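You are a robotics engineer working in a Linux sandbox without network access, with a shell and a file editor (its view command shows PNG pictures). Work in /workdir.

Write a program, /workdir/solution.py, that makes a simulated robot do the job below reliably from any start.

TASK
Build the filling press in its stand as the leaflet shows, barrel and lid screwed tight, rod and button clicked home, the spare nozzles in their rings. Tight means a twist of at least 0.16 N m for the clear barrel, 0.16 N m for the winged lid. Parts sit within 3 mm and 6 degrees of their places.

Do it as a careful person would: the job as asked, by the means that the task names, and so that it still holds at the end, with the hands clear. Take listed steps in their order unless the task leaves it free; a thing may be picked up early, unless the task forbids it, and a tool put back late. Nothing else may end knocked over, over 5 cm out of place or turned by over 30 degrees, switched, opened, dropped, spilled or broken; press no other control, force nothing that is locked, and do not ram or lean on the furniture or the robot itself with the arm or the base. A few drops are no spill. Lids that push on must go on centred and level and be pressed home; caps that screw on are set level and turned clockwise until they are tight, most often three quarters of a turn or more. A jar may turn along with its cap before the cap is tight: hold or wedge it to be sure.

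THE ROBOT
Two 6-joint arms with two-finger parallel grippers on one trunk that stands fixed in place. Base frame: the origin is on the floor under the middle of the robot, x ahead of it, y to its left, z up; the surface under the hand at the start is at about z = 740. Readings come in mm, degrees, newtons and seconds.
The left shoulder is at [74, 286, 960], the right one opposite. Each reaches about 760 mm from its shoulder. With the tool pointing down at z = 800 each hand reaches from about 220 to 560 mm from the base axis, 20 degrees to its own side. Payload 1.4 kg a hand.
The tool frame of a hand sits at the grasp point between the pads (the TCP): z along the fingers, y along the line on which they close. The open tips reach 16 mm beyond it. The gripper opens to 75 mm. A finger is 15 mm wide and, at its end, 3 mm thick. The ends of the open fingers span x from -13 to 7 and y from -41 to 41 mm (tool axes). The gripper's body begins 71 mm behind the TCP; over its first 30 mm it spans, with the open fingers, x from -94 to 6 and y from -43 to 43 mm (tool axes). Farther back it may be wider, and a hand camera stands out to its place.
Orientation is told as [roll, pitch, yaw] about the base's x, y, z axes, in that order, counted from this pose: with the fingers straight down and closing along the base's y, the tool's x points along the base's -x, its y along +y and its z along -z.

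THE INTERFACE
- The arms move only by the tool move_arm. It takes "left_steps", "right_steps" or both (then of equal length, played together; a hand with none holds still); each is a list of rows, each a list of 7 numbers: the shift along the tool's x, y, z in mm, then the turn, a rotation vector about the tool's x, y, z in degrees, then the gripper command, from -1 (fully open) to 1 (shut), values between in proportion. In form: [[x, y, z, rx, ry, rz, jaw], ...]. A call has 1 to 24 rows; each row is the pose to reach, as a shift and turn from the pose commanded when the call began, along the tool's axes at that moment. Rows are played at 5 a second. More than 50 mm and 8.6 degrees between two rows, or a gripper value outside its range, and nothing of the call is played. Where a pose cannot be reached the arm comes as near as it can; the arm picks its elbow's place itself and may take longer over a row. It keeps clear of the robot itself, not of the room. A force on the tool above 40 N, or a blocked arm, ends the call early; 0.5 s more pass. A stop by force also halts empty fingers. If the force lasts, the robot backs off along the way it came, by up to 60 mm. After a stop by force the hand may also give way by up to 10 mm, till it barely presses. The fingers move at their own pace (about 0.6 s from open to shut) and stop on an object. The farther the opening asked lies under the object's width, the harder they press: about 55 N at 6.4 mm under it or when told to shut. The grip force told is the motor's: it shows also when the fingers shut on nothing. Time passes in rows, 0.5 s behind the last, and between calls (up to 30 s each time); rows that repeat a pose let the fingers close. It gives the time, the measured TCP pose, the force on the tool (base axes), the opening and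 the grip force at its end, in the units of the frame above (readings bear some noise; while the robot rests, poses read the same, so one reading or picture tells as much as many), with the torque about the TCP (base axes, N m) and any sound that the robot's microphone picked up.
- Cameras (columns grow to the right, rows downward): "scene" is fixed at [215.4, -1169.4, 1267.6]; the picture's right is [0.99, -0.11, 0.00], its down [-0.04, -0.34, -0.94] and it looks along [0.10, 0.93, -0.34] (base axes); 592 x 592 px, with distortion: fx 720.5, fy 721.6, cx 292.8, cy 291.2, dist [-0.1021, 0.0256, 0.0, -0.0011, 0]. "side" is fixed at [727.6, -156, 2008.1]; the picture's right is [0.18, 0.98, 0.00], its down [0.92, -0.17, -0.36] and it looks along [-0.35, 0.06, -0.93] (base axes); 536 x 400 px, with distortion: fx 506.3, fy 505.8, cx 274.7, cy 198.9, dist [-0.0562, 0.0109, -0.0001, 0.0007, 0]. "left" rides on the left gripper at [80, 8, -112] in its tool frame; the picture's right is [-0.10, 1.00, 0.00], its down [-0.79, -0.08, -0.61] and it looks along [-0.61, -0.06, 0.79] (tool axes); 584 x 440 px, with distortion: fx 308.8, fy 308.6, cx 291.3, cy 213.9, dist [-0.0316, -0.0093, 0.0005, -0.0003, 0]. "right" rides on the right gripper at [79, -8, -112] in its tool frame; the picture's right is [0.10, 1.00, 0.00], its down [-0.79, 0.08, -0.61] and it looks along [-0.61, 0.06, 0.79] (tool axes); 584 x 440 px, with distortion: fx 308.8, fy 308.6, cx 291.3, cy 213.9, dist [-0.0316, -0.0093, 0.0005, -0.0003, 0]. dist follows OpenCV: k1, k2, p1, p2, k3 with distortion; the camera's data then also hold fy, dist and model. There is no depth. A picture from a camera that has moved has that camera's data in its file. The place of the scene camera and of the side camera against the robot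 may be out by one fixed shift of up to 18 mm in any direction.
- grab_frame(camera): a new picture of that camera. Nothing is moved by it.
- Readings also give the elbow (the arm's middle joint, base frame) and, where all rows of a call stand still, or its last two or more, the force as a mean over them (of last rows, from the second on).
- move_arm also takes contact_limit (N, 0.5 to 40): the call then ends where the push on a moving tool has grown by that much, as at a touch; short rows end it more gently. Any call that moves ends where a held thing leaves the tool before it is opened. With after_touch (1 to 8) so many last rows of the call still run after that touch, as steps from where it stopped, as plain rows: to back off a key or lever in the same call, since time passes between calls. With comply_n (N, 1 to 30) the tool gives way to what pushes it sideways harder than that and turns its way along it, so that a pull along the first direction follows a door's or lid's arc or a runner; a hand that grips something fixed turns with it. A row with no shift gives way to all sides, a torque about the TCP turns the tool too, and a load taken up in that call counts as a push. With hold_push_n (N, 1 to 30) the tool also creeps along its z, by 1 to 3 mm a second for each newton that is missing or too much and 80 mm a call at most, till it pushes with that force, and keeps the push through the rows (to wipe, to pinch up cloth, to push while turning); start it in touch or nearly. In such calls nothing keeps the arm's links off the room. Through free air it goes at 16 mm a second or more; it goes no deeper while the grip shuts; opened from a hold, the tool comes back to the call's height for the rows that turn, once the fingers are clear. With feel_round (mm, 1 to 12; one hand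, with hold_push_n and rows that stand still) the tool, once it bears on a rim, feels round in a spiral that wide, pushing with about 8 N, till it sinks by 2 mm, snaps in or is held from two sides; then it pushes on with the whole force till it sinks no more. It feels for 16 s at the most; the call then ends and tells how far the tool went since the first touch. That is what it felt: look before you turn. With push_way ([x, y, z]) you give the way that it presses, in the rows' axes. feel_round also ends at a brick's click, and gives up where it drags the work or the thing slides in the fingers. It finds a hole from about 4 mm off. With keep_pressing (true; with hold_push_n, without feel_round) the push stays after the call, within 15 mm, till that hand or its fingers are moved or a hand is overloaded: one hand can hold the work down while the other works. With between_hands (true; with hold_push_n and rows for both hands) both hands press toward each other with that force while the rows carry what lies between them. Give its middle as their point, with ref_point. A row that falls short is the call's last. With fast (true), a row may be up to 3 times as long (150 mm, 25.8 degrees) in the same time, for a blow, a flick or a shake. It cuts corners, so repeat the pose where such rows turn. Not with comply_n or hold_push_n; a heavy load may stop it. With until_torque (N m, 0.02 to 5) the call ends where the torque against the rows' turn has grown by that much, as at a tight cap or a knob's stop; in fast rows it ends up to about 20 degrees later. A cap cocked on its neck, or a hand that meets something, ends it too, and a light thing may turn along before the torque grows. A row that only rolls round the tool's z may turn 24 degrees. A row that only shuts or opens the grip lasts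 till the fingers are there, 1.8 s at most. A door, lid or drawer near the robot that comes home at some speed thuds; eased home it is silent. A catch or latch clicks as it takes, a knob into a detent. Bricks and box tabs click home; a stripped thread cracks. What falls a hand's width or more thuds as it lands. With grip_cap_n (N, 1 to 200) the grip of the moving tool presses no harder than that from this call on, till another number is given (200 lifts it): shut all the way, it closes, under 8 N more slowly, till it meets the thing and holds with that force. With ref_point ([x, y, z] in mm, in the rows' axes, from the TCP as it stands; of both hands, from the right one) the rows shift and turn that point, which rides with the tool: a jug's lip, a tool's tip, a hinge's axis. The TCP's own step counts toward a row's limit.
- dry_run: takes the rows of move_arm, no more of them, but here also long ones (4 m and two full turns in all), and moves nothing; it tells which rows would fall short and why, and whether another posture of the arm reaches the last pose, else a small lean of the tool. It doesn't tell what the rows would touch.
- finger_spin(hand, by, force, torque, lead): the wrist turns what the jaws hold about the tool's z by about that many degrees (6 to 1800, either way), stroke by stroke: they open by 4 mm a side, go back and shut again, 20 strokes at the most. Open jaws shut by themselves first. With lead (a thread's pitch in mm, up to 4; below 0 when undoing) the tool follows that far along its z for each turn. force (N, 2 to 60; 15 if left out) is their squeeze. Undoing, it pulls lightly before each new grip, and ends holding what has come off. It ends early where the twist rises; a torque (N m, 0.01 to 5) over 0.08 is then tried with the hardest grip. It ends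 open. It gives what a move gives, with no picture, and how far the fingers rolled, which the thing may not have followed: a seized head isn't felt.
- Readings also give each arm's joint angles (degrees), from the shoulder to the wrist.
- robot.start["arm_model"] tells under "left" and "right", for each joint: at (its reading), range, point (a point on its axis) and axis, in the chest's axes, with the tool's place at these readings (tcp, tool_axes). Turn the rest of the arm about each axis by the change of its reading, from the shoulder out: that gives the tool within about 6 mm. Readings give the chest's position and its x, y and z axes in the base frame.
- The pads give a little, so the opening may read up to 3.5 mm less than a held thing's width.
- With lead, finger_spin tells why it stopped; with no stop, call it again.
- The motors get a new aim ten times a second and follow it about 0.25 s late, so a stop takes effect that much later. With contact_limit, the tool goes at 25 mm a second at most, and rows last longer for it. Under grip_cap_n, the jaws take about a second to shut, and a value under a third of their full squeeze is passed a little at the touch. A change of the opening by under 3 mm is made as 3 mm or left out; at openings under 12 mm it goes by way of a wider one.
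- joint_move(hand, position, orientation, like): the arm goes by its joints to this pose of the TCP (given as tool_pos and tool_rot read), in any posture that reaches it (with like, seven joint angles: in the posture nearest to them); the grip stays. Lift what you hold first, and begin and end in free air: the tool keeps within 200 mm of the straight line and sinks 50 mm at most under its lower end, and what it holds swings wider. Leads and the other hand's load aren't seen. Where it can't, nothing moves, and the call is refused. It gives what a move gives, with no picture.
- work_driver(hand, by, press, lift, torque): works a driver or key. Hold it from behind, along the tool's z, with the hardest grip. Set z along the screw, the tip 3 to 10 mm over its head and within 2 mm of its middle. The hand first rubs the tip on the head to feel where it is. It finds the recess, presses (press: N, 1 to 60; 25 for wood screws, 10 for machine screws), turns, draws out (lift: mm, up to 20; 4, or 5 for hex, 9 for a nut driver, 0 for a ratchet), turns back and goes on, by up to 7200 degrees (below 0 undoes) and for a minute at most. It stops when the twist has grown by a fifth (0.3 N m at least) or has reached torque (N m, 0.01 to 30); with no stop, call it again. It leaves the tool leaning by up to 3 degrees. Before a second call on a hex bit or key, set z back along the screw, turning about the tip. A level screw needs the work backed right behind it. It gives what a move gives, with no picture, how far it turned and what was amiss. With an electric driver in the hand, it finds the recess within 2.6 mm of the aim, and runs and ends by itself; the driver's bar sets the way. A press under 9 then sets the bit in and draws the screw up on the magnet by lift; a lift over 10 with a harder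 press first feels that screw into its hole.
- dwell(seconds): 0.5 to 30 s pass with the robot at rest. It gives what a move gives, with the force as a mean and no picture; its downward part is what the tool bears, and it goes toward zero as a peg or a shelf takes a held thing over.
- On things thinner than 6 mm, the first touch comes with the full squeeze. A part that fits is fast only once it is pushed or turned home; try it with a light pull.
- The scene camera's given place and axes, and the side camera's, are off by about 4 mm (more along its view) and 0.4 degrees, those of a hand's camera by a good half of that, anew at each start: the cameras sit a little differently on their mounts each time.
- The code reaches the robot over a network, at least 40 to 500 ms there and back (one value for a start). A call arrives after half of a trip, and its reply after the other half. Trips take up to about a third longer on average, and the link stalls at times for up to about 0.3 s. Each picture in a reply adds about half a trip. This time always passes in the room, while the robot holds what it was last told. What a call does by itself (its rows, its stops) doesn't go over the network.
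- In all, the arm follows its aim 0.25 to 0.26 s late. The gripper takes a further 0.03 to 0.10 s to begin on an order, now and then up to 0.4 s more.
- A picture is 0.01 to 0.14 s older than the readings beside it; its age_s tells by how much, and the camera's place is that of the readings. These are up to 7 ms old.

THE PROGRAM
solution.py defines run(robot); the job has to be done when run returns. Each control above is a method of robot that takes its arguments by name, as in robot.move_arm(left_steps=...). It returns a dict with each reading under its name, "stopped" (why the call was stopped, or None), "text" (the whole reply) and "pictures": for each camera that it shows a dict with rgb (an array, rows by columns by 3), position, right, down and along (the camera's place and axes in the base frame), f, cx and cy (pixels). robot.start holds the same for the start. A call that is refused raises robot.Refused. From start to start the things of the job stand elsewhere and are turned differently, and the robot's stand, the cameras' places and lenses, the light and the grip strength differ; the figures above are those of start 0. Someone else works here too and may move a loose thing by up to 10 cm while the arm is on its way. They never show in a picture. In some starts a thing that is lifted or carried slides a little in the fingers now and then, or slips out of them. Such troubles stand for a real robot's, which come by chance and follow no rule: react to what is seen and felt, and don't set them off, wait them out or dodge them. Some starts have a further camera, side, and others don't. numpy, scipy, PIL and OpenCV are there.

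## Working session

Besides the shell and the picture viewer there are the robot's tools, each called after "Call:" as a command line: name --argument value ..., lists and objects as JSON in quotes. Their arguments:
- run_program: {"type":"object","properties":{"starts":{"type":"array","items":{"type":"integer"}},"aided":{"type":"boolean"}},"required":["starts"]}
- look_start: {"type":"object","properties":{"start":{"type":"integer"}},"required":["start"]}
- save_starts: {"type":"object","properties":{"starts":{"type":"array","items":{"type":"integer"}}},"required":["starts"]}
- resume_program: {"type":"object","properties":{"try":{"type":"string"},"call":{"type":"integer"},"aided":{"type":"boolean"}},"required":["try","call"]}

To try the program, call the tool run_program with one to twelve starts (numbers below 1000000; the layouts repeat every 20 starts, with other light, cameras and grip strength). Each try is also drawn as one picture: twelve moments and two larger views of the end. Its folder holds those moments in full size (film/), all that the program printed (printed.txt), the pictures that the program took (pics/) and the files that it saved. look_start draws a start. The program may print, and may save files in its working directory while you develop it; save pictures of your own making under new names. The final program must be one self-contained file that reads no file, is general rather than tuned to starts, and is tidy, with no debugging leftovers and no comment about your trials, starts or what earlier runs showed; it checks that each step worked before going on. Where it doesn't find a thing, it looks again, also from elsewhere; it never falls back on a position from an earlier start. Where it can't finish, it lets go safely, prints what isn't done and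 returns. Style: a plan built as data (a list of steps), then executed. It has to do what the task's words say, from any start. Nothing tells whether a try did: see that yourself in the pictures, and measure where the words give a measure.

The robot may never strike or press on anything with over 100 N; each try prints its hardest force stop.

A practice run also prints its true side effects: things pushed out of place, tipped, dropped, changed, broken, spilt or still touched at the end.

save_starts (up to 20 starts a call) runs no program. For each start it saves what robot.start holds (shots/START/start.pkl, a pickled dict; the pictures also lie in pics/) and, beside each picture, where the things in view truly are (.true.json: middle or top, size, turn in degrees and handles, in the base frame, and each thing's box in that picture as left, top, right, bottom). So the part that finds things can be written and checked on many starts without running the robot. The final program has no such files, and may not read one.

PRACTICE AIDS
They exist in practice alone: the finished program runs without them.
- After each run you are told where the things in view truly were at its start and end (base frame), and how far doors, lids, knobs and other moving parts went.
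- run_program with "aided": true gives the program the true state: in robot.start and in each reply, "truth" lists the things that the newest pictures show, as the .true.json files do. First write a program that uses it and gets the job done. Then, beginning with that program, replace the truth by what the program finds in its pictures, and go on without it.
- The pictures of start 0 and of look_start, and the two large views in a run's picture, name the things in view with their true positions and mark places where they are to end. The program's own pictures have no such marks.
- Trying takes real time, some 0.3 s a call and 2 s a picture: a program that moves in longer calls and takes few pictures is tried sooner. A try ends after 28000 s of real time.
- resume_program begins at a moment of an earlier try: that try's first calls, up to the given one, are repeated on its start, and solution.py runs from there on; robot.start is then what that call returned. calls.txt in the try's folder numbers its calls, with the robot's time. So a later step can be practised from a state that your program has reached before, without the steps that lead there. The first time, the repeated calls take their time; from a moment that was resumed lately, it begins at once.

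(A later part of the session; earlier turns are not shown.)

```bash
cd /workdir && cat src/g_space.py
```

```text
# ---------------------------------------------------------------- keeping clear, and choosing grasps

GRIP_POINT = np.array([1.0, 0, 10])  # where a held part's axis passes between the pads
FINGERTIP, FINGER_ENDS = np.array([1.0, 0, 15]), np.array([(-5.0, 0, 15), (7, 0, 15)])
FINGER_BALLS = np.array([(x, r, z, r) for z, r, xs in ((13.5, 1.8, (-3.5, 1, 5.5)), (5, 2.6, (-8, -2, 4.5)), (-8, 4, (-17, -7, 3)),
                                                       (-22, 6.5, (-26, -12, 1)), (-38, 10, (-35, -18, -2)), (-55, 13, (-45, -24, -4)))
                         for x in xs])
BODY_BALLS = np.array([(x, y, -84, 23) for x in (-76, -44, -12) for y in (-28, 0, 28)] + [(-88, y, -76, 12) for y in (-38, 0, 38)] +
                      [(-44, 0, -120, 45), (-44, 0, -166, 48), (20, 0, -115, 18), (50, 0, -115, 18), (80, 0, -112, 28)])
TRUNK = [box((-300, 168), (-600, 600), (0, 872)),
         *[prism([(arm_base(side) + turn_z(a)[:, 0] * 72)[:2] for a in range(15, 360, 30)], 0, 1000) for side in SIDES]]
OTHER_ARM = {side: box((0, 420), (-s * 330, -s * 700), (960, 1400)) for side, s in SIDES.items()}
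TILTS = (-75, -60, -45, -30, -15, 0, 8, 15, 22, 30, 37, 45, 52, 60, 70, 90)
REGRASP_EFFORT = 2.0
DRAG = 80.0
JOINT_RESERVE, JOINT_SPARE = np.array([8, 8, 2, 1.5, 9, 3]), np.array([8, 8, 36, 10, 12, 8])


def stack(poses):
    return Pose([p.pos for p in poses], [p.rot for p in poses])


def column(points):
    """The room that the points take up, down to below the table."""
    return Hull(np.r_[points, points * [1, 1, 0]])


def hand_balls(opening, load=None):
    """Rows of centre and radius, in the tool's frame, that cover the hand and what it holds."""
    balls = [BODY_BALLS, *[(FINGER_BALLS + [0, opening / 2, 0, 0]) * [1, s, 1, 1] for s in (-1, 1)]]
    if load:
        corners, middle = load.thing.shape.corners, load.thing.shape.centre[2]
        points = np.concatenate([corners + (middle - corners[:, 2:]) * Z * k for k in (0, 0.35, 0.7)])
        balls.append(np.c_[load.pose(points), np.zeros(len(points))])
    return np.concatenate(balls)


def clearance(tools, balls, obstacles, fingertips_low=False, floor=TABLE):
    """For each of a stack of tool poses, the least distance from the obstacles and the floor."""
    points = tools.pos[:, None] + balls[:, :3] @ tools.rot.transpose(0, 2, 1)
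    gaps = points[..., 2] - floor + fingertips_low * np.select([balls[:, 2] > -10, balls[:, 0] < -60], [30, -5])
    low, high = points.min((0, 1)) - 70, points.max((0, 1)) + 70
    for hull in obstacles:
        if (hull.corners.max(0) > low).all() and (hull.corners.min(0) < high).all():
            gaps = np.minimum(gaps, hull.distance(points))
    return (gaps - balls[:, 3]).min(1)


def reach_effort(arm, tools, spare):
    """How awkward each of a stack of tool poses is for the joints; infinite out of reach."""
    q = inverse(arm.side, tools) - arm.calibration.joint_error(arm.side, np.array([0, 35, 70, 50, 90, 0.0]))
    margins = joint_margins(q)
    effort = 3 * np.exp(-np.maximum(margins, 0) / 6).sum(-1) + ((q[..., 4] - 90) / 50) ** 2 + (q[..., 5] / 120) ** 2
    effort += 8 * spare * (np.clip(1 - (margins - JOINT_RESERVE) / JOINT_SPARE, 0, 1) ** 2).sum(-1)
    return np.where((margins > JOINT_RESERVE).all(-1), effort, np.inf)


def pose_effort(arm, tools, rise, balls, obstacles, spare, least_gap):
    """The same with the way up from each pose, and with how near the hand comes to the obstacles."""
    effort = np.maximum(reach_effort(arm, tools, spare), reach_effort(arm, tools.shifted(Z * rise), spare))
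    within = np.isfinite(effort)
    if within.any():
        tools = Pose(tools.pos[within], tools.rot[within])
        gap, from_trunk = clearance(tools, balls, obstacles, fingertips_low=True), clearance(tools, balls, TRUNK, floor=0)
        effort[within] += np.where(gap > least_gap, 5 * np.exp(-gap.clip(least_gap) / 5) + 4 * np.exp(-abs(from_trunk) / 12), np.inf)
    return effort


def route(arm, goal, obstacles):
    """Joint angles to pass through on a clear way to the goal, over the things and if need be nearer to the shoulder."""
    balls = hand_balls(arm.width, arm.load)

    def gaps(qs):
        return clearance(stack([arm.calibration.tool(arm.side, q) for q in qs]), balls, obstacles)

    def retreats(q):
        tool = arm.calibration.tool(arm.side, q)
        inward = unit((arm_base(arm.side) - tool.pos) * [1, 1, 0])
        options = [arm.reading_for(tool.shifted(Z * up + inward * back)) for up in (40, 80, 130, 180) for back in (0, 0.5 * up, -0.4 * up)]
        options += [q - [0, angle, 0, 0, 0, 0] for angle in (6, 12, 20, 30)]
        return [q, *np.clip(options, JOINT_MIN + 3, JOINT_MAX - 3)]

    def clear(first, last, *least):
        way = [first, *arm.between(first, last, 15)]
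        return (gaps(way) > np.linspace(*least, len(way))).all()

    for wanted in (25.0, 10.0, 5.0):
        ends = []
        for q, gap in zip((arm.q, goal), gaps([arm.q, goal])):
            least = min(gap - 3, wanted)
            ends.append([via for via in retreats(q) if gaps([via])[0] > wanted and clear(q, via, least, least)])
        pairs = sorted(itertools.product(*ends), key=lambda p: length(p[0] - arm.q) + length(p[1] - p[0]) + length(goal - p[1]))
        for first, last in pairs:
            if clear(first, last, wanted - 3, wanted - 3):
                return [first, last, goal]
    raise NoWay(f"the {arm.side} arm finds no clear way")


def grasp_pose(hold, spin, tilt):
    """The tool's pose on a part."""
    axes = tool_axes(spin, tilt)
    below = -((FINGER_ENDS - GRIP_POINT) @ axes[2]).min()
    return Pose(Z * hold.fingertips, turn_x(180 * hold.from_below)) * Pose(Z * below - axes @ GRIP_POINT, axes)


@functools.cache
def grasp_poses(hold, spins):
    return stack([grasp_pose(hold, spin, tilt) for tilt in TILTS for spin in spins])


def upright(pose):
    return pose.axis[2] > 0.9


def end_for_end(shape, pose):
    return pose * Pose(Z * shape.high[2], turn_y(180))


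def resting(shape, yaw, lean, point=np.zeros(3)):
    """The pose in which the shape touches the table, its middle over the point and its axis leaning toward the yaw."""
    rot = turn_z(yaw) @ turn_y(lean)
    return Pose([*(point - rot @ shape.centre)[:2], TABLE - (shape.corners @ rot[2]).min()], rot)


def settled(thing, pose):
    """The nearest pose in which the thing rests on the table."""
    lean = min(thing.leans, key=lambda lean: abs(angle_between(pose.axis, Z) - lean))
    yaw = bearing(pose.axis) if lean % 180 else pose.yaw + lean
    return resting(thing.shape, yaw, lean, pose(thing.shape.centre))


@dataclass
class Load:
    thing: Thing
    hold: Hold
    pose: Pose     # in the tool's frame
    gripped: Pose  # the same as the fingers took it, or after it last slid


@dataclass
class Site:
    """Where a part is taken from or brought to."""
    pose: Pose
    rise: float = 50.0    # how far the hand comes and goes straight up
    touching: tuple = ()  # things that the fingers may come close to
    play: float = 20.0    # how much wider than the part the fingers open
    lean_effort: float = 0.5
    turn_step: int = 360  # the part may come there turned by any multiple of this
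    swing: tuple = (0,)   # the clockwise turns that the hand must be able to give it there
    askew_effort: float = 0.0  # for any turn but a half or a whole one

    def opening(self, hold):
        return min(hold.width + min(self.play, hold.play), OPEN)

    @property
    def turns(self):
        return np.arange(0, 360, self.turn_step)

    def weigh(self, efforts):
        """For each of the turns, which run along the last axis: the greatest effort within the swing about it."""
        steps = range(min(self.swing) // self.turn_step, max(self.swing) // self.turn_step + 1)
        return np.max([np.roll(efforts, k, -1) for k in steps], 0) + self.askew_effort * (self.turns % 180 > 0)


@dataclass
class Grasp:
    arm: Arm
    hold: Hold
    pose: Pose  # of the tool, in the part's frame
    site: Site

    @property
    def tool(self):
        return self.site.pose * self.pose

    @property
    def rise(self):
        return max(self.site.rise, self.hold.rise)

    @property
    def opening(self):
        return self.site.opening(self.hold)


def placings(load, site):
    """The tool poses that have the load at the site."""
    turns = site.turns if upright(site.pose) else [-bearing(load.pose.rot[1, [1, 0]] * [1, -1]) + half for half in (0, 180)]
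    return [site.pose * Pose(rot=turn_z(turn)) * load.pose.inverse for turn in turns]


def nearest_placing(arm, site):
    return min(placings(arm.load, site), key=lambda tool: length(tool.step_to(arm.tool)[3:]))


class Space:
    """What stands on the table, and how the hands get at it."""

    def __init__(self, things, arms):
        self.things, self.arms, self.rooms = things, arms, {}
        self.leaflets, self.known_table = [], None
        self.failures = []  # the grasps that did not work
        self.beyond = box((0, 1000), (-1000, 1000), (0, TABLE + 120))

    def note_table(self):
        """The table is known wherever a thing of the kit has stood. To the left of that, other people's things may stand."""
        points = [t.pose(t.shape.corners) for t in self.things.values() if t.pose]
        if self.known_table:
            points.append(self.known_table.corners[self.known_table.hull.vertices])
        self.known_table = column(np.concatenate(points))
        self.beyond = box((0, 1000), (self.known_table.corners[:, 1].max() + 45, 1000), (0, TABLE + 110))

    def room(self, thing):
        if self.rooms.get(thing, [None])[0] is not thing.pose:
            self.rooms[thing] = thing.pose, [column(thing.pose(solid.corners)) for solid in thing.shape.solids]
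        return self.rooms[thing][1]

    def obstacles(self, arm=None, without=()):
        hulls = [*TRUNK, self.beyond, *self.leaflets]
        hulls += [hull for thing in self.things.values() if thing.pose and thing not in without for hull in self.room(thing)]
        return hulls + [OTHER_ARM[arm.side]] if arm else hulls

    def efforts(self, arm, thing, hold, tools, site, spare=True):
        """How awkward each of a stack of tool poses at the site is; spare leaves room for what a closer look may change."""
        balls, obstacles = hand_balls(site.opening(hold)), self.obstacles(arm, (thing, *site.touching))
        effort = pose_effort(arm, tools, max(site.rise, hold.rise), balls, obstacles, spare, -1.5 if hold.loose else 2.0 * spare)
        lean = np.degrees(np.arccos(np.clip(-tools.rot[:, 2, 2], -1, 1)))
        blind = bool(site.touching) & (tools.rot[:, 2, 0] > 0.2)  # leaning this way, the load hides its hole from the camera
        failed = sum((np.linalg.norm(tools.pos - grasp.tool.pos, axis=1) < 40) & ((tools.rot * grasp.tool.rot).sum((1, 2)) > 2.75)
                     for grasp in self.failures if grasp.arm is arm)
        return effort + site.lean_effort * (lean / 30) ** 2 + hold.effort + 4 * blind + 3 * failed

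    def grasps(self, thing, site):
        """For each arm, hold and tilt: the least effort of such a grasp at the site, and that grasp."""
        efforts, grasps = [], []
        for arm, hold in itertools.product(self.arms.values(), thing.holds):
            spins = hold.spins if abs(site.pose.axis[2]) > 0.9 else (0, 180)
            turned, index = np.unique(np.add.outer(spins, site.turns).ravel() % 360, return_inverse=True)
            effort = self.efforts(arm, thing, hold, site.pose * grasp_poses(hold, tuple(turned)), site).reshape(len(TILTS), -1)
            effort = site.weigh(effort[:, index.reshape(len(spins), -1)]).min(2)
            poses = grasp_poses(hold, spins)
            efforts += list(effort.min(1) + (0 if spins[0] in hold.spins else np.inf))
            grasps += [Grasp(arm, hold, Pose(poses.pos[k], poses.rot[k]), site)
                       for k in effort.argmin(1) + np.arange(len(TILTS)) * len(spins)]
        return np.array(efforts), grasps

    def free_spots(self, thing):
        """Points where the table is known to be there and bare, with room for the thing."""
        points = grid(400, 25) + [450, 0, TABLE]
        points = points[self.known_table.distance(points - Z * 50) < -10]
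        gaps = np.min([hull.distance(points - Z * 50) for hull in self.obstacles(without=[thing])], 0)
        spots = []
        for k in np.argsort(-gaps)[:(gaps > thing.shape.high[0] + 18).sum()]:
            if all(length(points[k] - spot) > 55 for spot, _ in spots):
                spots.append((points[k], gaps[k]))
        return spots

    def waysides(self, thing):
        """Sites where the thing can be put down for a new grasp, upright or lying."""
        sites = []
        for k, (spot, gap) in enumerate(self.free_spots(thing)):
            if thing.stands_well:
                sites.append(Site(resting(thing.shape, 37 * k, 0, spot), turn_step=thing.period or 15))
            if thing.lies_well and gap > thing.shape.radius + 10:
                sites += [Site(resting(thing.shape, 37 * k + yaw, thing.lying_lean, spot)) for yaw in (0, 120, 240)]
        return sites

    def next_carry(self, thing, goal):
        """The grasp and the destination of the first carry on the easiest way to the goal, if there is a way."""
        ends = [thing.pose] if thing.top_known else [thing.pose, end_for_end(thing.shape, thing.pose)]
        takes = [self.grasps(thing, Site(pose)) for pose in ends]
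        take = np.array([efforts for efforts, _ in takes])
        sites, leave = [goal], self.grasps(thing, goal)[0][None]
        onward = leave
        if (take + leave).min() > leave.min() + REGRASP_EFFORT:
            sites += self.waysides(thing)
            leave = np.array([self.grasps(thing, site)[0] for site in sites])
            for _ in range(2):
                remaining = (leave + onward.min(0)).min(1) + REGRASP_EFFORT
                onward = leave + np.r_[0, remaining[1:]][:, None]
        total = take + onward.min(0)
        if np.isinf(total.min()):
            return None, None
        end, kind = np.unravel_index(total.argmin(), total.shape)
        return takes[end][1][kind], sites[onward[:, kind].argmin()]

    def placing(self, arm, site):
        """The best tool pose that has the arm's load at the site, and its effort."""
        tools = placings(arm.load, site)
        efforts = site.weigh(self.efforts(arm, arm.load.thing, arm.load.hold, stack(tools), site, spare=False))
        return tools[efforts.argmin()], efforts.min()

    def best_stroke(self, thing, site, turn, firm):
        """The grasp in which a seated part can best be given a clockwise turn; firm asks for its first hold."""
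        spins, best = tuple(range(0, 360, 15)), (0, None)
        steps = int(np.sign(turn)) * np.arange(min(int(abs(turn) / 15) + 2, 14))
        for arm, hold in itertools.product(self.arms.values(), thing.holds):
            efforts = self.efforts(arm, thing, hold, site.pose * grasp_poses(hold, spins), site).reshape(len(TILTS), -1)
            for (tilt, effort), spin in itertools.product(zip(TILTS, efforts), hold.spins):
                ahead = effort[(spin // 15 - steps) % len(spins)]
                ahead = ahead[np.cumprod(np.isfinite(ahead)) > 0]
                merit = (1 / (6 + ahead[1:] + 100 * firm * hold.effort)).sum() * (1 if arm.parked else 1.3) / (10 + ahead[:1].sum())
                if merit > best[0] and tilt >= 0 and not hold.from_below:
                    best = merit, Grasp(arm, hold, grasp_pose(hold, spin, tilt), site)
        return best[1]

    # ------------------------------------------------------------ parts that no proper grasp suits

    def loose_grasps(self, thing):
        """Pinches in any heading, the easiest first; a part that cannot be taken lying is pinched so that the hand can tip it up."""
        corners, options = thing.pose(thing.shape.corners), []
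        narrowest = min((corners @ turn_z(heading)[:, 0] for heading in range(0, 180, 2)), key=np.ptp)  # the way it turns in a pinch
        middle = sum(corners[abs(narrowest - end) < 2].mean(0) for end in (narrowest.min(), narrowest.max())) / 2
        for arm, heading, bank in itertools.product(self.arms.values(), range(0, 360, 15), (0, -10, 10, -20, 20)):
            way = turn_z(heading)[:, 1]
            across = (corners - middle) @ way
            hold = Hold(round(np.ptp(across)), round(max(middle[2] - TABLE - 10, 4)), play=14, loose=True)
            if hold.width < OPEN - 10:
                raised = TABLE + abs(np.radians(bank)) * (hold.width + hold.play) / 2
                foot = Pose([*(middle + way * (across.max() + across.min()) / 2)[:2], raised], turn_z(heading) @ turn_x(bank))
                tools = foot * grasp_poses(hold, (0,))
                efforts = self.efforts(arm, thing, hold, tools, Site(foot, lean_effort=0.1)) + (hold.width + abs(bank)) / 3
                if not thing.lies_well:
                    efforts += [min(angle_between(rotation(way * (tilt - end)) @ thing.pose.axis, Z) for end in range(-55, 56, 22)) / 3
                                for tilt in TILTS]
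                options += [(effort, Grasp(arm, hold, thing.pose.inverse * Pose(pos, rot), Site(thing.pose)))
                            for effort, pos, rot in zip(efforts, tools.pos, tools.rot) if np.isfinite(effort)]
        return [grasp for _, grasp in sorted(options, key=lambda option: option[0])]

    def letting_down(self, arm):
        """The tool pose, if any, that has the load just over a free spot: upright, or lying so that it can be taken properly."""
        thing, held = arm.load.thing, arm.load.pose
        axes = np.array([tool_axes(heading, tilt) for tilt in range(-75, 76, 5) for heading in range(0, 360, 30)])
        amiss = abs(np.degrees(np.arccos(np.clip(axes[:, 2] @ held.axis, -1, 1))) - (thing.lying_lean if thing.lies_well else 0))
        headings = [round(bearing(axis) / 30) % 12 for axis in axes @ held.axis]
        feet = np.c_[(axes @ held(thing.shape.centre))[:, :2], (axes[:, 2] @ held(thing.shape.corners).T).min(1)]
        best = np.inf, None
        for spot, gap in self.free_spots(thing)[:8]:
            after = amiss / 3
            if thing.lies_well:
                sites = [Site(resting(thing.shape, yaw, thing.lying_lean, spot)) for yaw in range(0, 360, 30)]
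                after = amiss / 12 + np.array([min(self.grasps(thing, site)[0].min(), 15) for site in sites])[headings]
            for drop in (2, 10, 18):
                tools = Pose(spot + Z * drop - feet, axes)
                efforts = self.efforts(arm, thing, arm.load.hold, tools, Site(Pose(spot), lean_effort=0.3), spare=False)
                efforts += after + drop / 4 + 200 / gap
                if efforts.min() < best[0]:
                    best = efforts.min(), Pose(tools.pos[efforts.argmin()], axes[efforts.argmin()])
        return best[1]

    def best_drag(self, thing):
        """The arm, the pose in which its shut fingertips rest on the part, and the shift that draws it to a better place."""
        corners, middle = thing.pose(thing.shape.corners), thing.pose(thing.shape.centre)
        others, best = self.obstacles(without=[thing]), (np.inf, None)
        axes = np.array([tool_axes(heading, tilt) @ turn_z(roll) for heading in range(0, 360, 10)
                         for tilt in range(0, 66, 5) for roll in (-90, 0, 90)])
        for arm, heading in itertools.product(self.arms.values(), range(0, 360, 20)):
            way = turn_z(heading)[:, 0]
            gaps = [min(hull.distance(corners + way * far).min() for hull in others) for far in np.linspace(0, DRAG, 6)]
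            end = middle + way * DRAG
            if min(gaps) < min(gaps[0], 8) - 1 or self.known_table.distance(end * [1, 1, 0] + Z * (TABLE - 50)) > 0:
                continue
            point = np.r_[(middle + way * 0.6 * thing.shape.high[1])[:2], corners[:, 2].max()]
            tools = Pose(point - axes @ FINGERTIP, axes)
            efforts = np.maximum(*(self.efforts(arm, thing, Hold(0, 0, play=0), tools.shifted(way * far), Site(thing.pose, 35))
                                   for far in (0, DRAG)))
            efforts += abs(length((end - arm_base(arm.side))[:2]) - 400) / 5 - min(gaps[-1], 50) / 5
            if efforts.min() < best[0]:
                best = efforts.min(), (arm, Pose(tools.pos[efforts.argmin()], axes[efforts.argmin()]), way * DRAG)
        return best[1]
```

```bash
cd /workdir && cat src/f_arm.py src/a_geometry.py
```

```text
# ---------------------------------------------------------------- moving an arm

OPEN = 75.0
PARKED = {side: inverse(side, Pose([270, 450 * s, 1000], tool_axes(0, 0))) for side, s in SIDES.items()}


class Trouble(Exception):
    """A step did not go as it should."""


class NoWay(Trouble):
    """Every way to a pose is too near to something."""


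class Blocked(Trouble):
    """The arm stayed far behind its aim."""


class Arm:
    """One arm. Its aims are joint angles in the terms of its readings; its poses are the true ones."""
    LEAD = np.array([0.1, 0.45, 0.35, 0.2, 0.2, 0.2])  # how far friction keeps a moving joint behind its aim
    FRICTION = np.array([0.15, 0.45, 0.55, 0.3, 0.2, 0.25])  # the spread of that lag at rest
    ROW_TURN, ROWS = 6.0, 24

    def __init__(self, robot, side, calibration):
        self.robot, self.side, self.calibration = robot, side, calibration
        self.opening, self.load, self.heard = OPEN, None, ""
        self.note(robot.start)
        self.aim = self.q

    def note(self, reply):
        self.q = inverse(self.side, read_pose(reply, self.side))
        self.width = reply[f"{self.side}_grip_width"]
        self.heard += str(reply.get("heard") or "")
        self.reply = reply

    @property
    def tool(self):
        return self.calibration.tool(self.side, self.q)

    @property
    def parked(self):
        return length(self.q - PARKED[self.side]) < 5

    @property
    def holding(self):
        if self.load is None or self.load.hold.loose:
            return self.load is not None and self.width > 5
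        return abs(self.width - self.load.hold.width + 1) < 4

    @property
    def clicked(self):
        return "snap" in self.heard or "click" in self.heard

    def reading_for(self, tool):
        return self.calibration.reading_for(self.side, tool)

    def reaches(self, tool):
        return joint_margins(self.reading_for(tool)).min() > 1

    def take_aim(self):
        """Makes the robot's commanded pose known again; the hand must be in free air."""
        tool = forward(self.side, self.aim)
        turn = Rotation.from_matrix(tool.rot @ TOOL_DOWN).as_euler("xyz", degrees=True)
        with contextlib.suppress(self.robot.Refused):
            self.note(self.robot.joint_move(hand=self.side, position=tool.pos.tolist(), orientation=turn.tolist(),
                                            like=np.insert(self.aim, 2, 0).tolist()))

    def between(self, first, last, pace):
        """Joint angles on the way from first to last, at most pace mm of the tool's way apart; less with the elbow nearly straight."""
        pace = min(pace, max(min(first[2], last[2]) - 10, 12))
        tools = [forward(self.side, q) for q in np.linspace(first, last, 5)]
        steps = np.array([a.step_to(b) for a, b in zip(tools, tools[1:])]).reshape(-1, 2, 3)
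        count = int(np.ceil(4 * (np.linalg.norm(steps, axis=2) / [pace, self.ROW_TURN]).max()))
        return list(np.linspace(first, last, max(count, 1) + 1)[1:])

    def rows(self, aims, opening):
        steps = [forward(self.side, self.aim).inverse * forward(self.side, q) for q in aims]
        rows = [[*step.pos, *rotation_vector(step.rot), 1 - 2 * opening / OPEN] for step in steps]
        return {f"{self.side}_steps": np.array(rows).tolist()}

    def play(self, aims, pace=35.0, **options):
        aims = [q for first, last in zip([self.aim, *aims], aims) for q in self.between(first, last, pace)]
        for part in np.array_split(aims, np.ceil(len(aims) / self.ROWS)):
            reply = self.robot.move_arm(**self.rows(part, self.opening), **options)
            self.note(reply)
            fault = reply["stopped"] or ("out of reach" in reply["text"] and "out of reach")
            self.aim = self.q if fault else part[-1]
            if fault:
                raise (Blocked if "blocked" in fault else Trouble)(f"the {self.side} arm did not get there: {fault}")

    def press(self, aims):
        """Plays aims that lie beyond what the tool bears on, and tells whether it got through: the push alone may count as a block."""
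        try:
            self.play(aims)
        except Blocked:
            return False
        return True

    def may_descend(self, tool, rise, opening):
        """Whether the robot would let the hand come down to this pose: it keeps clear of its own body."""
        aims = [*np.linspace(self.aim, self.reading_for(tool.shifted(Z * rise)), 8)[1:], self.reading_for(tool)]
        return "body" not in self.robot.dry_run(**self.rows(aims, opening))["text"]

    def move_to(self, tool, pace=12.0):
        """Goes straight to the pose, ever more slowly, aiming past it by as much as friction and the load hold the joints back."""
        start, goal = self.tool, self.reading_for(tool)
        step = start.step_to(tool)
        count = int(1.5 * max(length(step[:3]) / pace, length(step[3:]) / 4)) + 1
        shares = 1 - np.linspace(1, 0, count + 1)[1:] ** 1.7
        lead = self.LEAD * np.clip((goal - self.q) / 0.15, -1, 1)
        if self.load:
            thing = self.load.thing
            lead += self.pressing_aim(tool, (tool * self.load.pose)(thing.shape.centre), Z * thing.weight) - goal
        self.play([self.reading_for(start.moved(step * share)) + lead for share in shares] + [goal + lead])

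    def settle_at(self, tool, tolerance=1.0):
        for share in (1, 1, 1.5, 2.5, 2.5):
            self.move_to(tool)
            if length(self.tool.pos - tool.pos) < tolerance * share:
                break

    def torque_map(self, q, point):
        """The matrix that gives the joint torques for a force at the point and a torque."""
        _, points, axes = arm_chain(self.side, q + self.calibration.joint_error(self.side, q))
        return np.c_[np.cross(axes, point - points) / 1000, axes]

    def pressing_aim(self, tool, point, force):
        """The aim at which the soft joints make the tool, held at this pose, exert the force at the point."""
        q = self.reading_for(tool)
        return q + (1 / JOINT_STIFFNESS + self.calibration.sag(self.side)) * (self.torque_map(q, point)[:, :3] @ force)

    def drift(self, tool, point):
        """How far the tool strays sideways for each newton of a downward push that meets nothing."""
        return length((self.calibration.tool(self.side, self.pressing_aim(tool, point, -Z)).pos - tool.pos)[:2])

    def exerted(self, point, expected=np.zeros(3)):
        """The likeliest force at the point, and torque about it, that explain the joints' lag behind their aims."""
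        torques = self.torque_map(self.q, point)
        expected, spread = np.r_[expected, 0, 0, 0], np.diag(np.square([2, 2, 3, 0.15, 0.15, 1]))
        friction = np.diag(np.square(self.FRICTION * JOINT_STIFFNESS))
        surplus = JOINT_STIFFNESS * (self.aim - self.q) - torques @ expected
        return expected + spread @ torques.T @ np.linalg.solve(torques @ spread @ torques.T + friction, surplus)

    def loaded_tool(self):
        """The tool's pose while it presses on something."""
        bent = self.calibration.sag(self.side) * JOINT_STIFFNESS * (self.aim - self.q)
        return self.calibration.tool(self.side, self.q - bent)

    def open_to(self, opening):
        self.opening = min(opening, OPEN)
        for _ in range(3):
            self.play([self.aim] * 2)
            if self.width > self.opening - 4:
                break

    def grip(self, force):
        self.opening = 0.0
        for _ in range(3):
            self.play([self.q] * 3, grip_cap_n=force)
            if self.reply[f"{self.side}_grip_force"] > 12:
                break

    def look(self):
        self.note(self.robot.dwell(seconds=0.5))
        picture = self.robot.grab_frame(camera=self.side)["pictures"][self.side]
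        camera = self.calibration.camera(self.side, self.q)[0]
        held = [(self.load.thing.shape, self.tool * self.load.pose)] if self.load else []
        return View(picture, self.side, self.q, camera, gripper_shapes(self.tool, self.width) + held)


"""Builds the filling press in its stand with a two-armed robot.

The hands first photograph the table. From those pictures the program works out how far the
arms truly are from their readings and where the parts lie. It then carries out PLAN: each part
is measured from close by, picked up, measured again in the fingers, set in its place and checked.
Lengths are in mm, angles in degrees, forces in N and torques in N m.
"""
import contextlib
import copy
import functools
import itertools
from dataclasses import dataclass, replace

import cv2
import numpy as np
from scipy.fft import fft2, ifft2
from scipy.linalg import block_diag
from scipy.sparse import coo_matrix
from scipy.sparse.csgraph import connected_components
from scipy.spatial import ConvexHull, distance_matrix
from scipy.spatial.transform import Rotation

TABLE = 740.0
X, Y, Z = np.eye(3)


# ---------------------------------------------------------------- geometry

def unit(v):
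    v = np.asarray(v, float)
    return v / np.maximum(np.linalg.norm(v, axis=-1, keepdims=True), 1e-12)


def length(v):
    return float(np.linalg.norm(v))


def wrap(angle, period=360.0):
    return (angle + period / 2) % period - period / 2


def bearing(v):
    return float(np.degrees(np.arctan2(v[1], v[0])))


def angle_between(a, b):
    return float(np.degrees(np.arccos(np.clip(unit(a) @ unit(b), -1, 1))))


def rotation(vector):
    return cv2.Rodrigues(np.radians(np.asarray(vector, float)))[0]


def rotation_vector(matrix):
    return Rotation.from_matrix(matrix).as_rotvec(degrees=True)


def turn_x(angle):
    return rotation(X * angle)


def turn_y(angle):
    return rotation(Y * angle)


def turn_z(angle):
    return rotation(Z * angle)


def turn_onto(a, b):
    """The smallest rotation that takes direction a to direction b."""
    return rotation(unit(np.cross(a, b)) * angle_between(a, b))


def cross_matrix(v):
    return np.cross(v[..., None, :], -np.eye(3))


class Pose:
    """A place and a set of axes; calling it takes points from its frame to its parent's."""

    def __init__(self, pos=(0, 0, 0), rot=np.eye(3)):
        self.pos, self.rot = np.array(pos, float), np.array(rot, float)

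    def __call__(self, points):
        return np.asarray(points, float) @ self.rot.T + self.pos

    def __mul__(self, other):
        return Pose(self(other.pos), self.rot @ other.rot)

    @property
    def inverse(self):
        return Pose(-self.pos @ self.rot, self.rot.T)

    @property
    def axis(self):
        return self.rot[:, 2]

    @property
    def yaw(self):
        return bearing(self.rot[:, 0])

    def shifted(self, shift):
        return Pose(self.pos + shift, self.rot)

    def moved(self, step):
        """Shifted by step[:3] and turned about its own origin by step[3:], in the parent's axes."""
        return Pose(self.pos + step[:3], rotation(step[3:]) @ self.rot)

    def step_to(self, other):
        return np.r_[other.pos - self.pos, rotation_vector(other.rot @ self.rot.T)]

    def turned_about(self, point, rot):
        return Pose(point + rot @ (self.pos - point), rot @ self.rot)


# ---------------------------------------------------------------- the arm

SIDES = {"left": 1, "right": -1}
TOOL_DOWN = np.diag([-1.0, 1.0, -1.0])
JOINT_MIN = np.array([-148, -88, 22, -88, 2, -118.0])
JOINT_MAX = np.array([173, 118, 175, 88, 178, 118.0])
JOINT_STIFFNESS = np.array([80, 80, 80, 10.5, 10.5, 10.5]) * np.pi / 180  # N m per degree
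SHOULDER_OUT, UPPER_ARM, FOREARM, FOREARM_OFFSET, WRIST = 20.0, 264.0, 245.0, 60.0, 74.0
TCP_FROM_WRIST = np.array([44.2, 0, 166.3])
LINK_MASSES = np.array([1.2, 1.0, 0.45, 0.9])


def arm_base(side):
    return np.array([60.0, 300.0 * SIDES[side], 960.0])


def read_pose(reply, side):
    turn = Rotation.from_euler("xyz", reply[f"{side}_tool_rot"], degrees=True).as_matrix()
    return Pose(reply[f"{side}_tool_pos"], turn @ TOOL_DOWN)


def tool_axes(heading, tilt):
    """Fingers closing level, tilted from straight down toward the heading, the camera behind them."""
    return turn_z(heading) @ turn_y(-tilt) @ TOOL_DOWN


def arm_chain(side, q):
    """The tool's pose, and a point and the direction of each joint's axis."""
    s = SIDES[side]
    rot = turn_z(-s * q[0])
    points, axes = [arm_base(side), arm_base(side) + rot[:, 0] * SHOULDER_OUT], [-s * Z]
    for angle, link in zip(q[1:4], ([0, 0, UPPER_ARM], [-FOREARM_OFFSET, 0, FOREARM], [0, 0, WRIST])):
        rot = rot @ turn_y(angle)
        axes.append(rot[:, 1])
        points.append(points[-1] + rot @ link)
    axes.append(-s * rot[:, 0])
    rot = rot @ turn_x(-s * (q[4] - 90)) @ turn_z(-s * q[5])
    axes.append(-s * rot[:, 2])
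    points.append(points[-1])
    return Pose(points[-1] + rot @ TCP_FROM_WRIST, rot), np.array(points), np.array(axes)


def forward(side, q):
    return arm_chain(side, q)[0]


def inverse(side, tool):
    """The joint angles for a tool pose, or for a stack of them; beyond reach the elbow comes out straight."""
    s = SIDES[side]
    wx, wy, wz = np.moveaxis(tool.pos - tool.rot @ TCP_FROM_WRIST - arm_base(side), -1, 0)
    swing = np.arctan2(wy, wx)
    (xx, xy, xz), (yx, yy, yz), (_, _, zz) = np.moveaxis(tool.rot, (-2, -1), (0, 1))
    cos, sin = np.cos(swing), np.sin(swing)
    pitch = np.arctan2(cos * xz + sin * yz, zz) % (2 * np.pi)
    out = np.hypot(wx, wy) - SHOULDER_OUT - WRIST * np.sin(pitch)
    up = wz - WRIST * np.cos(pitch)
    fore = np.hypot(FOREARM, FOREARM_OFFSET)
    bend = np.arccos(np.clip((out ** 2 + up ** 2 - UPPER_ARM ** 2 - fore ** 2) / (2 * UPPER_ARM * fore), -1, 1))
    shoulder = np.arctan2(out, up) - np.arctan2(fore * np.sin(bend), UPPER_ARM + fore * np.cos(bend))
    elbow = bend + np.arctan2(FOREARM_OFFSET, FOREARM)
    sideways = np.arcsin(np.clip(sin * xz - cos * yz, -1, 1))
    roll = np.arctan2(cos * yx - sin * xx, cos * yy - sin * xy)
    return np.degrees(np.stack([-s * swing, shoulder, elbow, pitch - shoulder - elbow, np.pi / 2 - s * sideways, -s * roll], -1))


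def weight_torques(side, q):
    """What the arm's own weight loads each joint with."""
    tool, points, axes = arm_chain(side, q)
    centres = np.r_[(points[1:4] + points[2:5]) / 2, [points[4] + tool.axis * 50]]
    carried = np.arange(6)[:, None] <= [1, 2, 3, 5]
    arms = ((centres - points[:, None]) * (LINK_MASSES * carried)[..., None]).sum(1)
    return (np.cross(arms, -9.81e-3 * Z) * axes).sum(1)


def joint_margins(q):
    return np.minimum(q - JOINT_MIN, JOINT_MAX - q)
```

```bash
cd /workdir && ls runs | tail -8 && cat lg.sh && cut -c1-220 runs/074_start144/log.txt | tail -60; cat t84.py
```

```text
071_start202
071_start99
072_start124
072_start144
072_start164
072_start184
073_start184
074_start144
#!/bin/bash
# lg.sh run from to
awk -v a=$2 -v b=$3 '$1+0>=a && $1+0<=b' runs/$1/log.txt | sed -e 's/array//g' -e 's/  */ /g' -e 's/\[ /[/g' -e 's/ \]/]/g' -e 's/\.0\([],]\)/\1/g' | cut -c1-${4:-150}
919 ===== screw_tight lid
920   turned 0 left 3 [] ([667.0, 38.0, 765.0], [740.0, 790.0], -95.0, 0) ([669.0, 77.0, 888.0], [876.0, 901.0], -82.0, 1)
923   stroke right 70 3.5
931   measure lid 0.85 275 [ 4.88  4.35  0.79  0.31  0.36 -0.02] 0.69
933    >> stopped in row 2 (right hand): the force on the tool passed its limit at 40 N (the readings are from after the stop); the commanded pose is now the measured one
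933 TROUBLE the right arm did not get there: stopped in row 2 (right hand): the force on the tool passed its limit at 40 N (the readings are from after the stop); the commanded pose is now the measured one
937    >> stopped in row 2 (right hand): the force on the tool passed its limit at 40 N (the readings are from after the stop); the commanded pose is now the measured one
937 TROUBLE the right arm did not get there: stopped in row 2 (right hand): the force on the tool passed its limit at 40 N (the readings are from after the stop); the commanded pose is now the measured one
942   stroke right 70 3.5
946   measure lid 0.85 282 [ 8.34  3.24  0.72  0.12  0.38 -1.64] 0.85
948    >> stopped in row 3 (right hand): the force on the tool passed its limit at 40 N (the readings are from after the stop); the commanded pose is now the measured one
948 TROUBLE the right arm did not get there: stopped in row 3 (right hand): the force on the tool passed its limit at 40 N (the readings are from after the stop); the commanded pose is now the measured one
953   stroke right 70 3.5
957   measure lid 0.84 193 [3.58 3.8  1.13 0.28 0.29 1.5 ] 0.84
967   off 0 [ 1.66  0.53  7.93  0.52 -0.68  0.14] [ 0.19  0.36 -0.37] [ 0.12 -0.1   0.82 -0.07  0.15 -0.29]
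967 TROUBLE the fingers did not get round the lid
972   stroke right 70 3.5
976   measure lid 0.89 266 [ 6.79  2.76  0.7   0.35  0.47 -0.07] 0.66
979    >> stopped in row 3 (right hand): the force on the tool passed its limit at 40 N (the readings are from after the stop); the commanded pose is now the measured one
979 TROUBLE the right arm did not get there: stopped in row 3 (right hand): the force on the tool passed its limit at 40 N (the readings are from after the stop); the commanded pose is now the measured one
979 Traceback (most recent call last):
  File "solution.py", line 2441, in carry_out
    return getattr(self, action)(self.things[name])
           ~~~~~~~~~~~~~~~~~~~~~^^^^^^^^^^^^^^^^^^^
  File "solution.py", line 2374, in screw_tight
    arm = self.holder or self.take_seated(thing, max(to_go, 0) + 45, doubtful or to_go < LAST_TURN + 10)
                         ~~~~~~~~~~~~~~~~^^^^^^^^^^^^^^^^^^^^^^^^^^^^^^^^^^^^^^^^^^^^^^^^^^^^^^^^^^^^^^^
  File "solution.py", line 2194, in take_seated
    self.close_on(thing, stand * self.place(thing) if self.lean else pose, grasp)
    ~~~~~~~~~~~~~^^^^^^^^^^^^^^^^^^^^^^^^^^^^^^^^^^^^^^^^^^^^^^^^^^^^^^^^^^^^^^^^
  File "solution.py", line 1947, in close_on
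    arm.settle_at(tool.shifted(Z * up), tolerance)
    ~~~~~~~~~~~~~^^^^^^^^^^^^^^^^^^^^^^^^^^^^^^^^^
  File "solution.py", line 965, in settle_at
    self.move_to(tool)
    ~~~~~~~~~~~~^^^^^^
  File "solution.py", line 961, in move_to
    self.play([self.reading_for(start.moved(step * share)) + lead for share in shares] + [goal + lead])
    ~~~~~~~~~^^^^^^^^^^^^^^^^^^^^^^^^^^^^^^^^^^^^^^^^^^^^^^^^^^^^^^^^^^^^^^^^^^^^^^^^^^^^^^^^^^^^^^^^^^
  File "solution.py", line 936, in play
    raise (Blocked if "blocked" in fault else Trouble)(f"the {self.side} arm did not get there: {fault}")
<run_path>.Trouble: the right arm did not get there: stopped in row 3 (right hand): the force on the tool passed its limit at 40 N (the readings are from after the stop); the commanded pose is now the measured one

During handling of the above exception, another exception occurred:

Traceback (most recent call last):
  File "solution.py", line 2568, in go_on
    j.to_do=j.to_do[:n]; j.work(); j.stand_clear(); print('done',SPY.calls)
                         ~~~~~~^^
  File "solution.py", line 2450, in work
    self.carry_out(*self.to_do[0])
    ~~~~~~~~~~~~~~^^^^^^^^^^^^^^^^
  File "solution.py", line 2444, in carry_out
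    log("TROUBLE", trouble)
    ~~~^^^^^^^^^^^^^^^^^^^^
  File "solution.py", line 2515, in log
    if TR.count(TR[-1])>=(2 if 'nowhere' in str(a[1]) else 4): raise SystemExit('same trouble again')
                                                               ^^^^^^^^^^^^^^^^^^^^^^^^^^^^^^^^^^^^^^
SystemExit: same trouble again

from t21 import *
import re
for f in sorted(glob.glob('runs/0[5-7]*_start*/log.txt')):
    run=f.split('/')[1]; last=''
    for l in open(f):
        if 'passed its limit' in l and '>>' in l:
            c=l.split()[0]; side='left' if 'left hand' in l else 'right'
            S=pickle.load(open(f'runs/{run}/st{c}.pkl','rb')); aim,op,load=S['arms'][side]
            print(run,c,side,re.search(r'row \d+|$',l).group(0),aim.round(0),forward(side,aim).pos.round(0),load and load[0],'|',re.sub(' +',' ',last.strip())[:50])
        if '>>' not in l: last=l
```

```bash
cd /workdir && grep -n -E "stroke|turned|=====|TROUBLE|follows" runs/072_start144/log.txt | cut -c1-200 | tail -70; cat src/d_parts.py
```

```text
13:75 ===== set_in green nozzle
24:103 ===== set_in pink nozzle
35:133 ===== set_in ring
59:236 ===== set_in yellow nozzle
70:262 ===== screw_tight barrel
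96:415   turned 40 left 680 [0.28] ([667.0, 38.0, 765.0], [740.0, 790.0], -95.0, 0) ([588.0, 105.0, 881.0], [830.0, 931.0], 149.0, 2)
97:418   stroke left 52 70
102:434   turned 80 left 600 [0.24 0.37] ([667.0, 38.0, 765.0], [740.0, 790.0], -94.0, 0) ([670.0, 78.0, 843.0], [793.0, 893.0], 111.0, 0)
103:437   stroke left 52 70
108:451   turned 75 left 525 [0.23 0.23] ([667.0, 38.0, 765.0], [740.0, 790.0], -95.0, 0) ([670.0, 78.0, 842.0], [792.0, 892.0], 32.0, 0)
109:454   stroke left 52 70
114:468   turned 75 left 450 [0.26 0.1 ] ([667.0, 38.0, 765.0], [740.0, 790.0], -95.0, 0) ([671.0, 78.0, 842.0], [792.0, 892.0], -39.0, 0)
115:471   stroke left 52 70
120:485   turned 75 left 375 [0.26 0.15] ([667.0, 38.0, 765.0], [740.0, 790.0], -95.0, 0) ([671.0, 78.0, 841.0], [791.0, 891.0], -113.0, 0)
121:488   stroke left 52 70
126:504   turned 75 left 300 [0.26 0.25] ([667.0, 38.0, 765.0], [740.0, 790.0], -95.0, 0) ([671.0, 78.0, 840.0], [790.0, 890.0], 174.0, 0)
127:507   stroke left 52 70
132:520   turned 75 left 225 [0.2  0.21] ([667.0, 38.0, 765.0], [740.0, 790.0], -95.0, 0) ([670.0, 78.0, 840.0], [790.0, 890.0], 101.0, 0)
133:523   stroke left 52 70
138:540   turned 80 left 145 [0.15 0.34] ([667.0, 38.0, 765.0], [740.0, 790.0], -95.0, 0) ([670.0, 78.0, 839.0], [789.0, 889.0], 28.0, 0)
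139:543   stroke left 52 70
144:558   turned 75 left 70 [0.24 0.19] ([667.0, 38.0, 765.0], [740.0, 790.0], -95.0, 0) ([670.0, 78.0, 839.0], [789.0, 889.0], -50.0, 0)
145:561   stroke left 52 70
150:588   turned 75 left -5 [0.21 0.3  0.25 0.21 0.23 0.14 0.21 0.23 0.24 0.2  0.26 0.42 0.35] ([667.0, 38.0, 765.0], [740.0, 790.0], -95.0, 0) ([670.0, 77.0, 838.0], [787.0, 888.0], 163.0, 1)
151:591   stroke left 52 70
156:613   turned 24 left -29 [0.46 0.42 0.44 0.59 0.47 0.51 0.5  0.58 0.68 0.8 ] ([667.0, 38.0, 765.0], [740.0, 790.0], -95.0, 0) ([670.0, 78.0, 837.0], [787.0, 887.0], 146.0, 0)
160:618 ===== try_thread lid
181:667 ===== set_in piston
200:707 ===== click_home rod
223:748 ===== screw_tight lid
242:786   turned 30 left 690 [0.2] ([667.0, 38.0, 765.0], [740.0, 790.0], -95.0, 0) ([566.0, 143.0, 955.0], [942.0, 967.0], -102.0, 1)
243:789   stroke left 70 3.5
247:800   turned 100 left 582 [0.01 0.2  0.07] ([667.0, 38.0, 765.0], [740.0, 790.0], -95.0, 0) ([670.0, 78.0, 894.0], [882.0, 905.0], -128.0, 0)
249:803 TROUBLE the left arm did not get there: stopped in row 7 (left hand): the force on the tool passed its limit at 40 N (the readings are from after the stop); the commanded pose is now the measu
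250:808   stroke left 60 3.5
252:809 TROUBLE the left arm did not get there: stopped in row 3 (left hand): the force on the tool passed its limit at 40 N (the readings are from after the stop); the commanded pose is now the measu
253:814   stroke left 60 16.5
256:825   turned 80 left 503 [0.15 0.21] ([667.0, 38.0, 765.0], [740.0, 790.0], -95.0, 0) ([670.0, 78.0, 893.0], [881.0, 904.0], 133.0, 0)
257:828   stroke left 60 3.5
260:837   turned 85 left 412 [0.31 0.38] ([667.0, 38.0, 765.0], [740.0, 790.0], -95.0, 0) ([670.0, 78.0, 892.0], [881.0, 904.0], 47.0, 0)
261:840   stroke left 60 3.5
264:850   turned 65 left 349 [0.21 0.23] ([667.0, 38.0, 765.0], [740.0, 790.0], -95.0, 0) ([670.0, 78.0, 891.0], [880.0, 903.0], -36.0, 0)
265:853   stroke left 60 16.5
268:863   turned 85 left 264 [0.21 0.26] ([667.0, 38.0, 765.0], [740.0, 790.0], -95.0, 0) ([670.0, 78.0, 891.0], [879.0, 902.0], -100.0, 0)
269:866   stroke left 60 3.5
271:870   stroke left 60 3.5
274:880   turned 85 left 187 [0.27 0.25] ([667.0, 38.0, 765.0], [740.0, 790.0], -95.0, 0) ([670.0, 78.0, 890.0], [879.0, 902.0], -177.0, 0)
275:883   stroke left 60 16.5
278:893   turned 90 left 97 [0.15 0.31] ([667.0, 38.0, 765.0], [740.0, 790.0], -95.0, 0) ([671.0, 78.0, 890.0], [878.0, 901.0], 99.0, 0)
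279:896   stroke left 60 3.5
282:919   turned 90 left 3 [0.25 0.26 0.26 0.31 0.34 0.28 0.15 0.18 0.29 0.31 0.22 0.3  0.37 0.38 0.4 ] ([667.0, 38.0, 765.0], [740.0, 790.0], -95.0, 0) ([669.0, 77.0, 888.0], [876.0, 901.0], -82.0, 1
283:922   stroke right 70 3.5
292:955   turned 58 left -58 [ 0.32  0.46  0.47  0.48 -0.03 -0.02 -0.01  0.75  0.01  0.02  0.03  0.64  0.57  0.68] ([642.0, 54.0, 765.0], [740.0, 790.0], -125.0, 0) ([665.0, 87.0, 888.0], [876.0, 900.
298:985 TROUBLE the stand was not seen where it had been
299:990   stroke left 52 3.5
301:995   stroke left 52 3.5
304:1008   turned 8 left 32 [0.85 0.83] ([641.0, 54.0, 765.0], [740.0, 790.0], -125.0, 0) ([664.0, 87.0, 888.0], [876.0, 900.0], -132.0, 0)
305:1011   stroke left 52 3.5
308:1023   turned 8 left 29 [0.76 0.95] ([641.0, 54.0, 765.0], [740.0, 790.0], -126.0, 0) ([664.0, 87.0, 888.0], [876.0, 900.0], -132.0, 0)
314:1032 ===== click_home button
# ---------------------------------------------------------------- the gripper

def finger_shape(sign):
    """One finger, a little oversize, with its pad at y = 0."""
    sections = [(15.5, -5.5, 0, 3.5), (-8, -22, 0, 7.5), (-55, -55, 2.5, 25), (-72, -60, 2.5, 25)]
    corners = [[(x, sign * y, z) for x in (far, 8) for y in (inner, outer)] for z, far, inner, outer in sections]
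    return Shape([Hull(a + b) for a, b in zip(corners, corners[1:])])


FINGERS = {sign: finger_shape(sign) for sign in (-1, 1)}
PALM = Shape([box((-94, 9), (-48, 48), (-100, -58))])


def gripper_shapes(tool, width):
    return [(PALM, tool)] + [(FINGERS[sign], tool * Pose(Y * sign * width / 2)) for sign in FINGERS]


# ---------------------------------------------------------------- the kit; each shape stands on z = 0

POCKET_X, POCKET_FLOOR, RING_XS = -51.0, 44.0, {"green nozzle": 8.0, "pink nozzle": 50.0}
STAND = Shape(
    [box((-89.7, 89.7), (-44.7, 44.7), (3, 17)), box((POCKET_X - 34, POCKET_X + 34), (-34, 34), (16, POCKET_FLOOR)),
     prism(hexagon(58.5, POCKET_X), 43, 50), box((-15, 73), (-20, 20), (16, POCKET_FLOOR)), box((-5, 5), (-5, 5), (0, 4))],
    [prism(hexagon(51.2, POCKET_X), POCKET_FLOOR, 50.01), cylinder(13.8, 17, POCKET_FLOOR + 0.01, POCKET_X),
     *[cylinder(10.2, 17, POCKET_FLOOR + 0.01, x) for x in RING_XS.values()]],
    [circle_points(17.9, POCKET_FLOOR, x) for x in RING_XS.values()])
ROD_HOLE = np.array([66.0, 0, 4])
BLOCK = Shape([box((-88, 88), (-25, 25), (0, 4)), box((-88, 88), (-20, 20), (3, 32))],
              [cylinder(7.3, 4, 32.01, ROD_HOLE[0]), *[cylinder(10, 4, 32.01, x) for x in (-66, -22, 22)]])
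NOZZLE = Shape([Lathe([(0, 0), (4, 0), (10.2, 24), (13.3, 24), (13.3, 38), (8.4, 38), (8.4, 24), (0, 24)])])
RING = Shape([prism(hexagon(50), 0, 15)], [cylinder(21, 3, 15.01), cylinder(10.3, -0.01, 3.01)])
BARREL = Shape([Tube(20.15, 17.3, 100)], clear=True)
PISTON = Shape([Lathe([(0, 0), (15.7, 0), (16.65, 1), (16.65, 10.3), (15.2, 11.5),
                       (9, 11.5), (9, 22.7), (6.2, 22.7), (6.2, 11.5), (0, 11.5)])])
ROD = Shape([Lathe([(0, 0), (3.9, 0), (3.9, 10), (5.93, 10), (5.93, 98), (3.9, 98), (3.9, 108), (0, 108)])])
LID = Shape([Lathe([(21, 0), (24.4, 0), (24.4, 15), (11, 15), (11, 23), (6.7, 23), (6.7, 12), (21, 12)]),
             *[prism([(s * x, y) for x, w in ((22, 8), (40.5, 8), (44, 6.5), (45.5, 3)) for y in (-w, w)], 9.5, 15) for s in (-1, 1)]])
BUTTON = Shape([Lathe([(0, 0), (8.5, 0), (8.5, 14), (16.75, 14), (16.75, 23), (9, 24.5), (0, 25)])])


@dataclass(frozen=True)
class Hold:
    """A place on a part where the fingers can close."""
    width: float
    fingertips: float                        # the height on the part down to which they reach
    spins: tuple = tuple(range(0, 360, 15))  # the headings on the part along which the hand may lie
    effort: float = 0.0
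    from_below: bool = False                 # whether the hand comes from the part's lower end
    rise: float = 0.0                        # the least way up that gets the fingers clear of the part
    play: float = 20.0                       # how much wider than the part the fingers open at most
    loose: bool = False                      # whether the part may turn as the fingers close


@dataclass(eq=False)
class Thing:
    name: str
    shape: Shape
    colour: tuple             # its shares of red, green and blue; none if it is clear or mirrors
    leans: tuple = (0,)       # the leans of its axis at which it can rest on the table, the usual one first
    period: int = 0           # the least turn about its axis after which it looks the same; 0 if it is round
    holds: tuple = ()
    force: float = 25.0       # of the grip
    weight: float = 0.0       # as far as it pulls the soft arm down
    stands_well: bool = True
    lies_well: bool = False
    pose: Pose = None         # None while it is held or not found
    top_known: bool = True    # whether the pose has the right one of two like ends for its top
    mixed_up: bool = False    # whether track of its like ends has ever been lost
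    confirmed: bool = False   # whether it has just been found again where it was

    @property
    def lying_lean(self):
        return next(lean for lean in self.leans if lean % 180)

    def note_found(self, pose):
        """The barrel's ends look alike, and so do the rod's: which is which stays known only if it is found as it was left."""
        middle, former = self.shape.centre, self.pose
        self.confirmed = bool(former) and length((former(middle) - pose(middle))[:2]) < 15 and abs(former.axis @ pose.axis) > 0.9
        if self.shape is BARREL or self.shape is ROD and pose.axis[2] < 0.9:
            self.top_known &= self.confirmed
            self.mixed_up |= not self.confirmed
            if self.top_known and former.axis @ pose.axis < 0:
                pose = end_for_end(self.shape, pose)
        self.pose = pose


def kit():
    wood, orange, grey = (0.43, 0.36, 0.21), (0.57, 0.29, 0.14), (0.35, 0.36, 0.29)
    nozzles = {"green": (0.24, 0.52, 0.24), "pink": (0.47, 0.26, 0.27), "yellow": (0.49, 0.42, 0.09)}
    lid_holds = (*[Hold(48.8, 3.5, (spin, spin + 180)) for spin in range(-30, 31, 15)],
                 *[Hold(22, 16.5, (spin, spin + 180), effort=4) for spin in range(0, 180, 15)])
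    ring_holds = (Hold(50, 7.5, tuple(range(30, 360, 60))), Hold(57.5, 7.5, (0, 180), effort=6))
    barrel_middle = Hold(40.8, 50, effort=0.3, rise=60)
    barrel_holds = (Hold(40.8, 70), barrel_middle, Hold(40.8, 30, from_below=True), replace(barrel_middle, from_below=True))
    nozzle_holds = (Hold(26.6, 26.5), Hold(26.6, 34.5, from_below=True))
    things = [Thing("stand", STAND, wood, period=360),
              Thing("block", BLOCK, wood, period=180),
              Thing("ring", RING, orange, (0, 180, 90), 60, ring_holds, 35),
              Thing("lid", LID, orange, (0, 180), 180, lid_holds, 200),
              Thing("button", BUTTON, orange, (0, 180, 59), 0, (Hold(33.5, 12),), 200),
              Thing("piston", PISTON, grey, (0, 180, 123), 0, (Hold(18, 14, play=11),)),
              Thing("barrel", BARREL, (), (90, 0), 0, barrel_holds, 35, lies_well=True),
              *[Thing(f"{name} nozzle", NOZZLE, colour, (0, 69, 180), 0, nozzle_holds, stands_well=False, lies_well=True)
                for name, colour in nozzles.items()],
              Thing("rod", ROD, (), (90, 0), 0, (Hold(12, 80),), 200, weight=0.42, stands_well=False, lies_well=True)]
    return {thing.name: thing for thing in things}
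```

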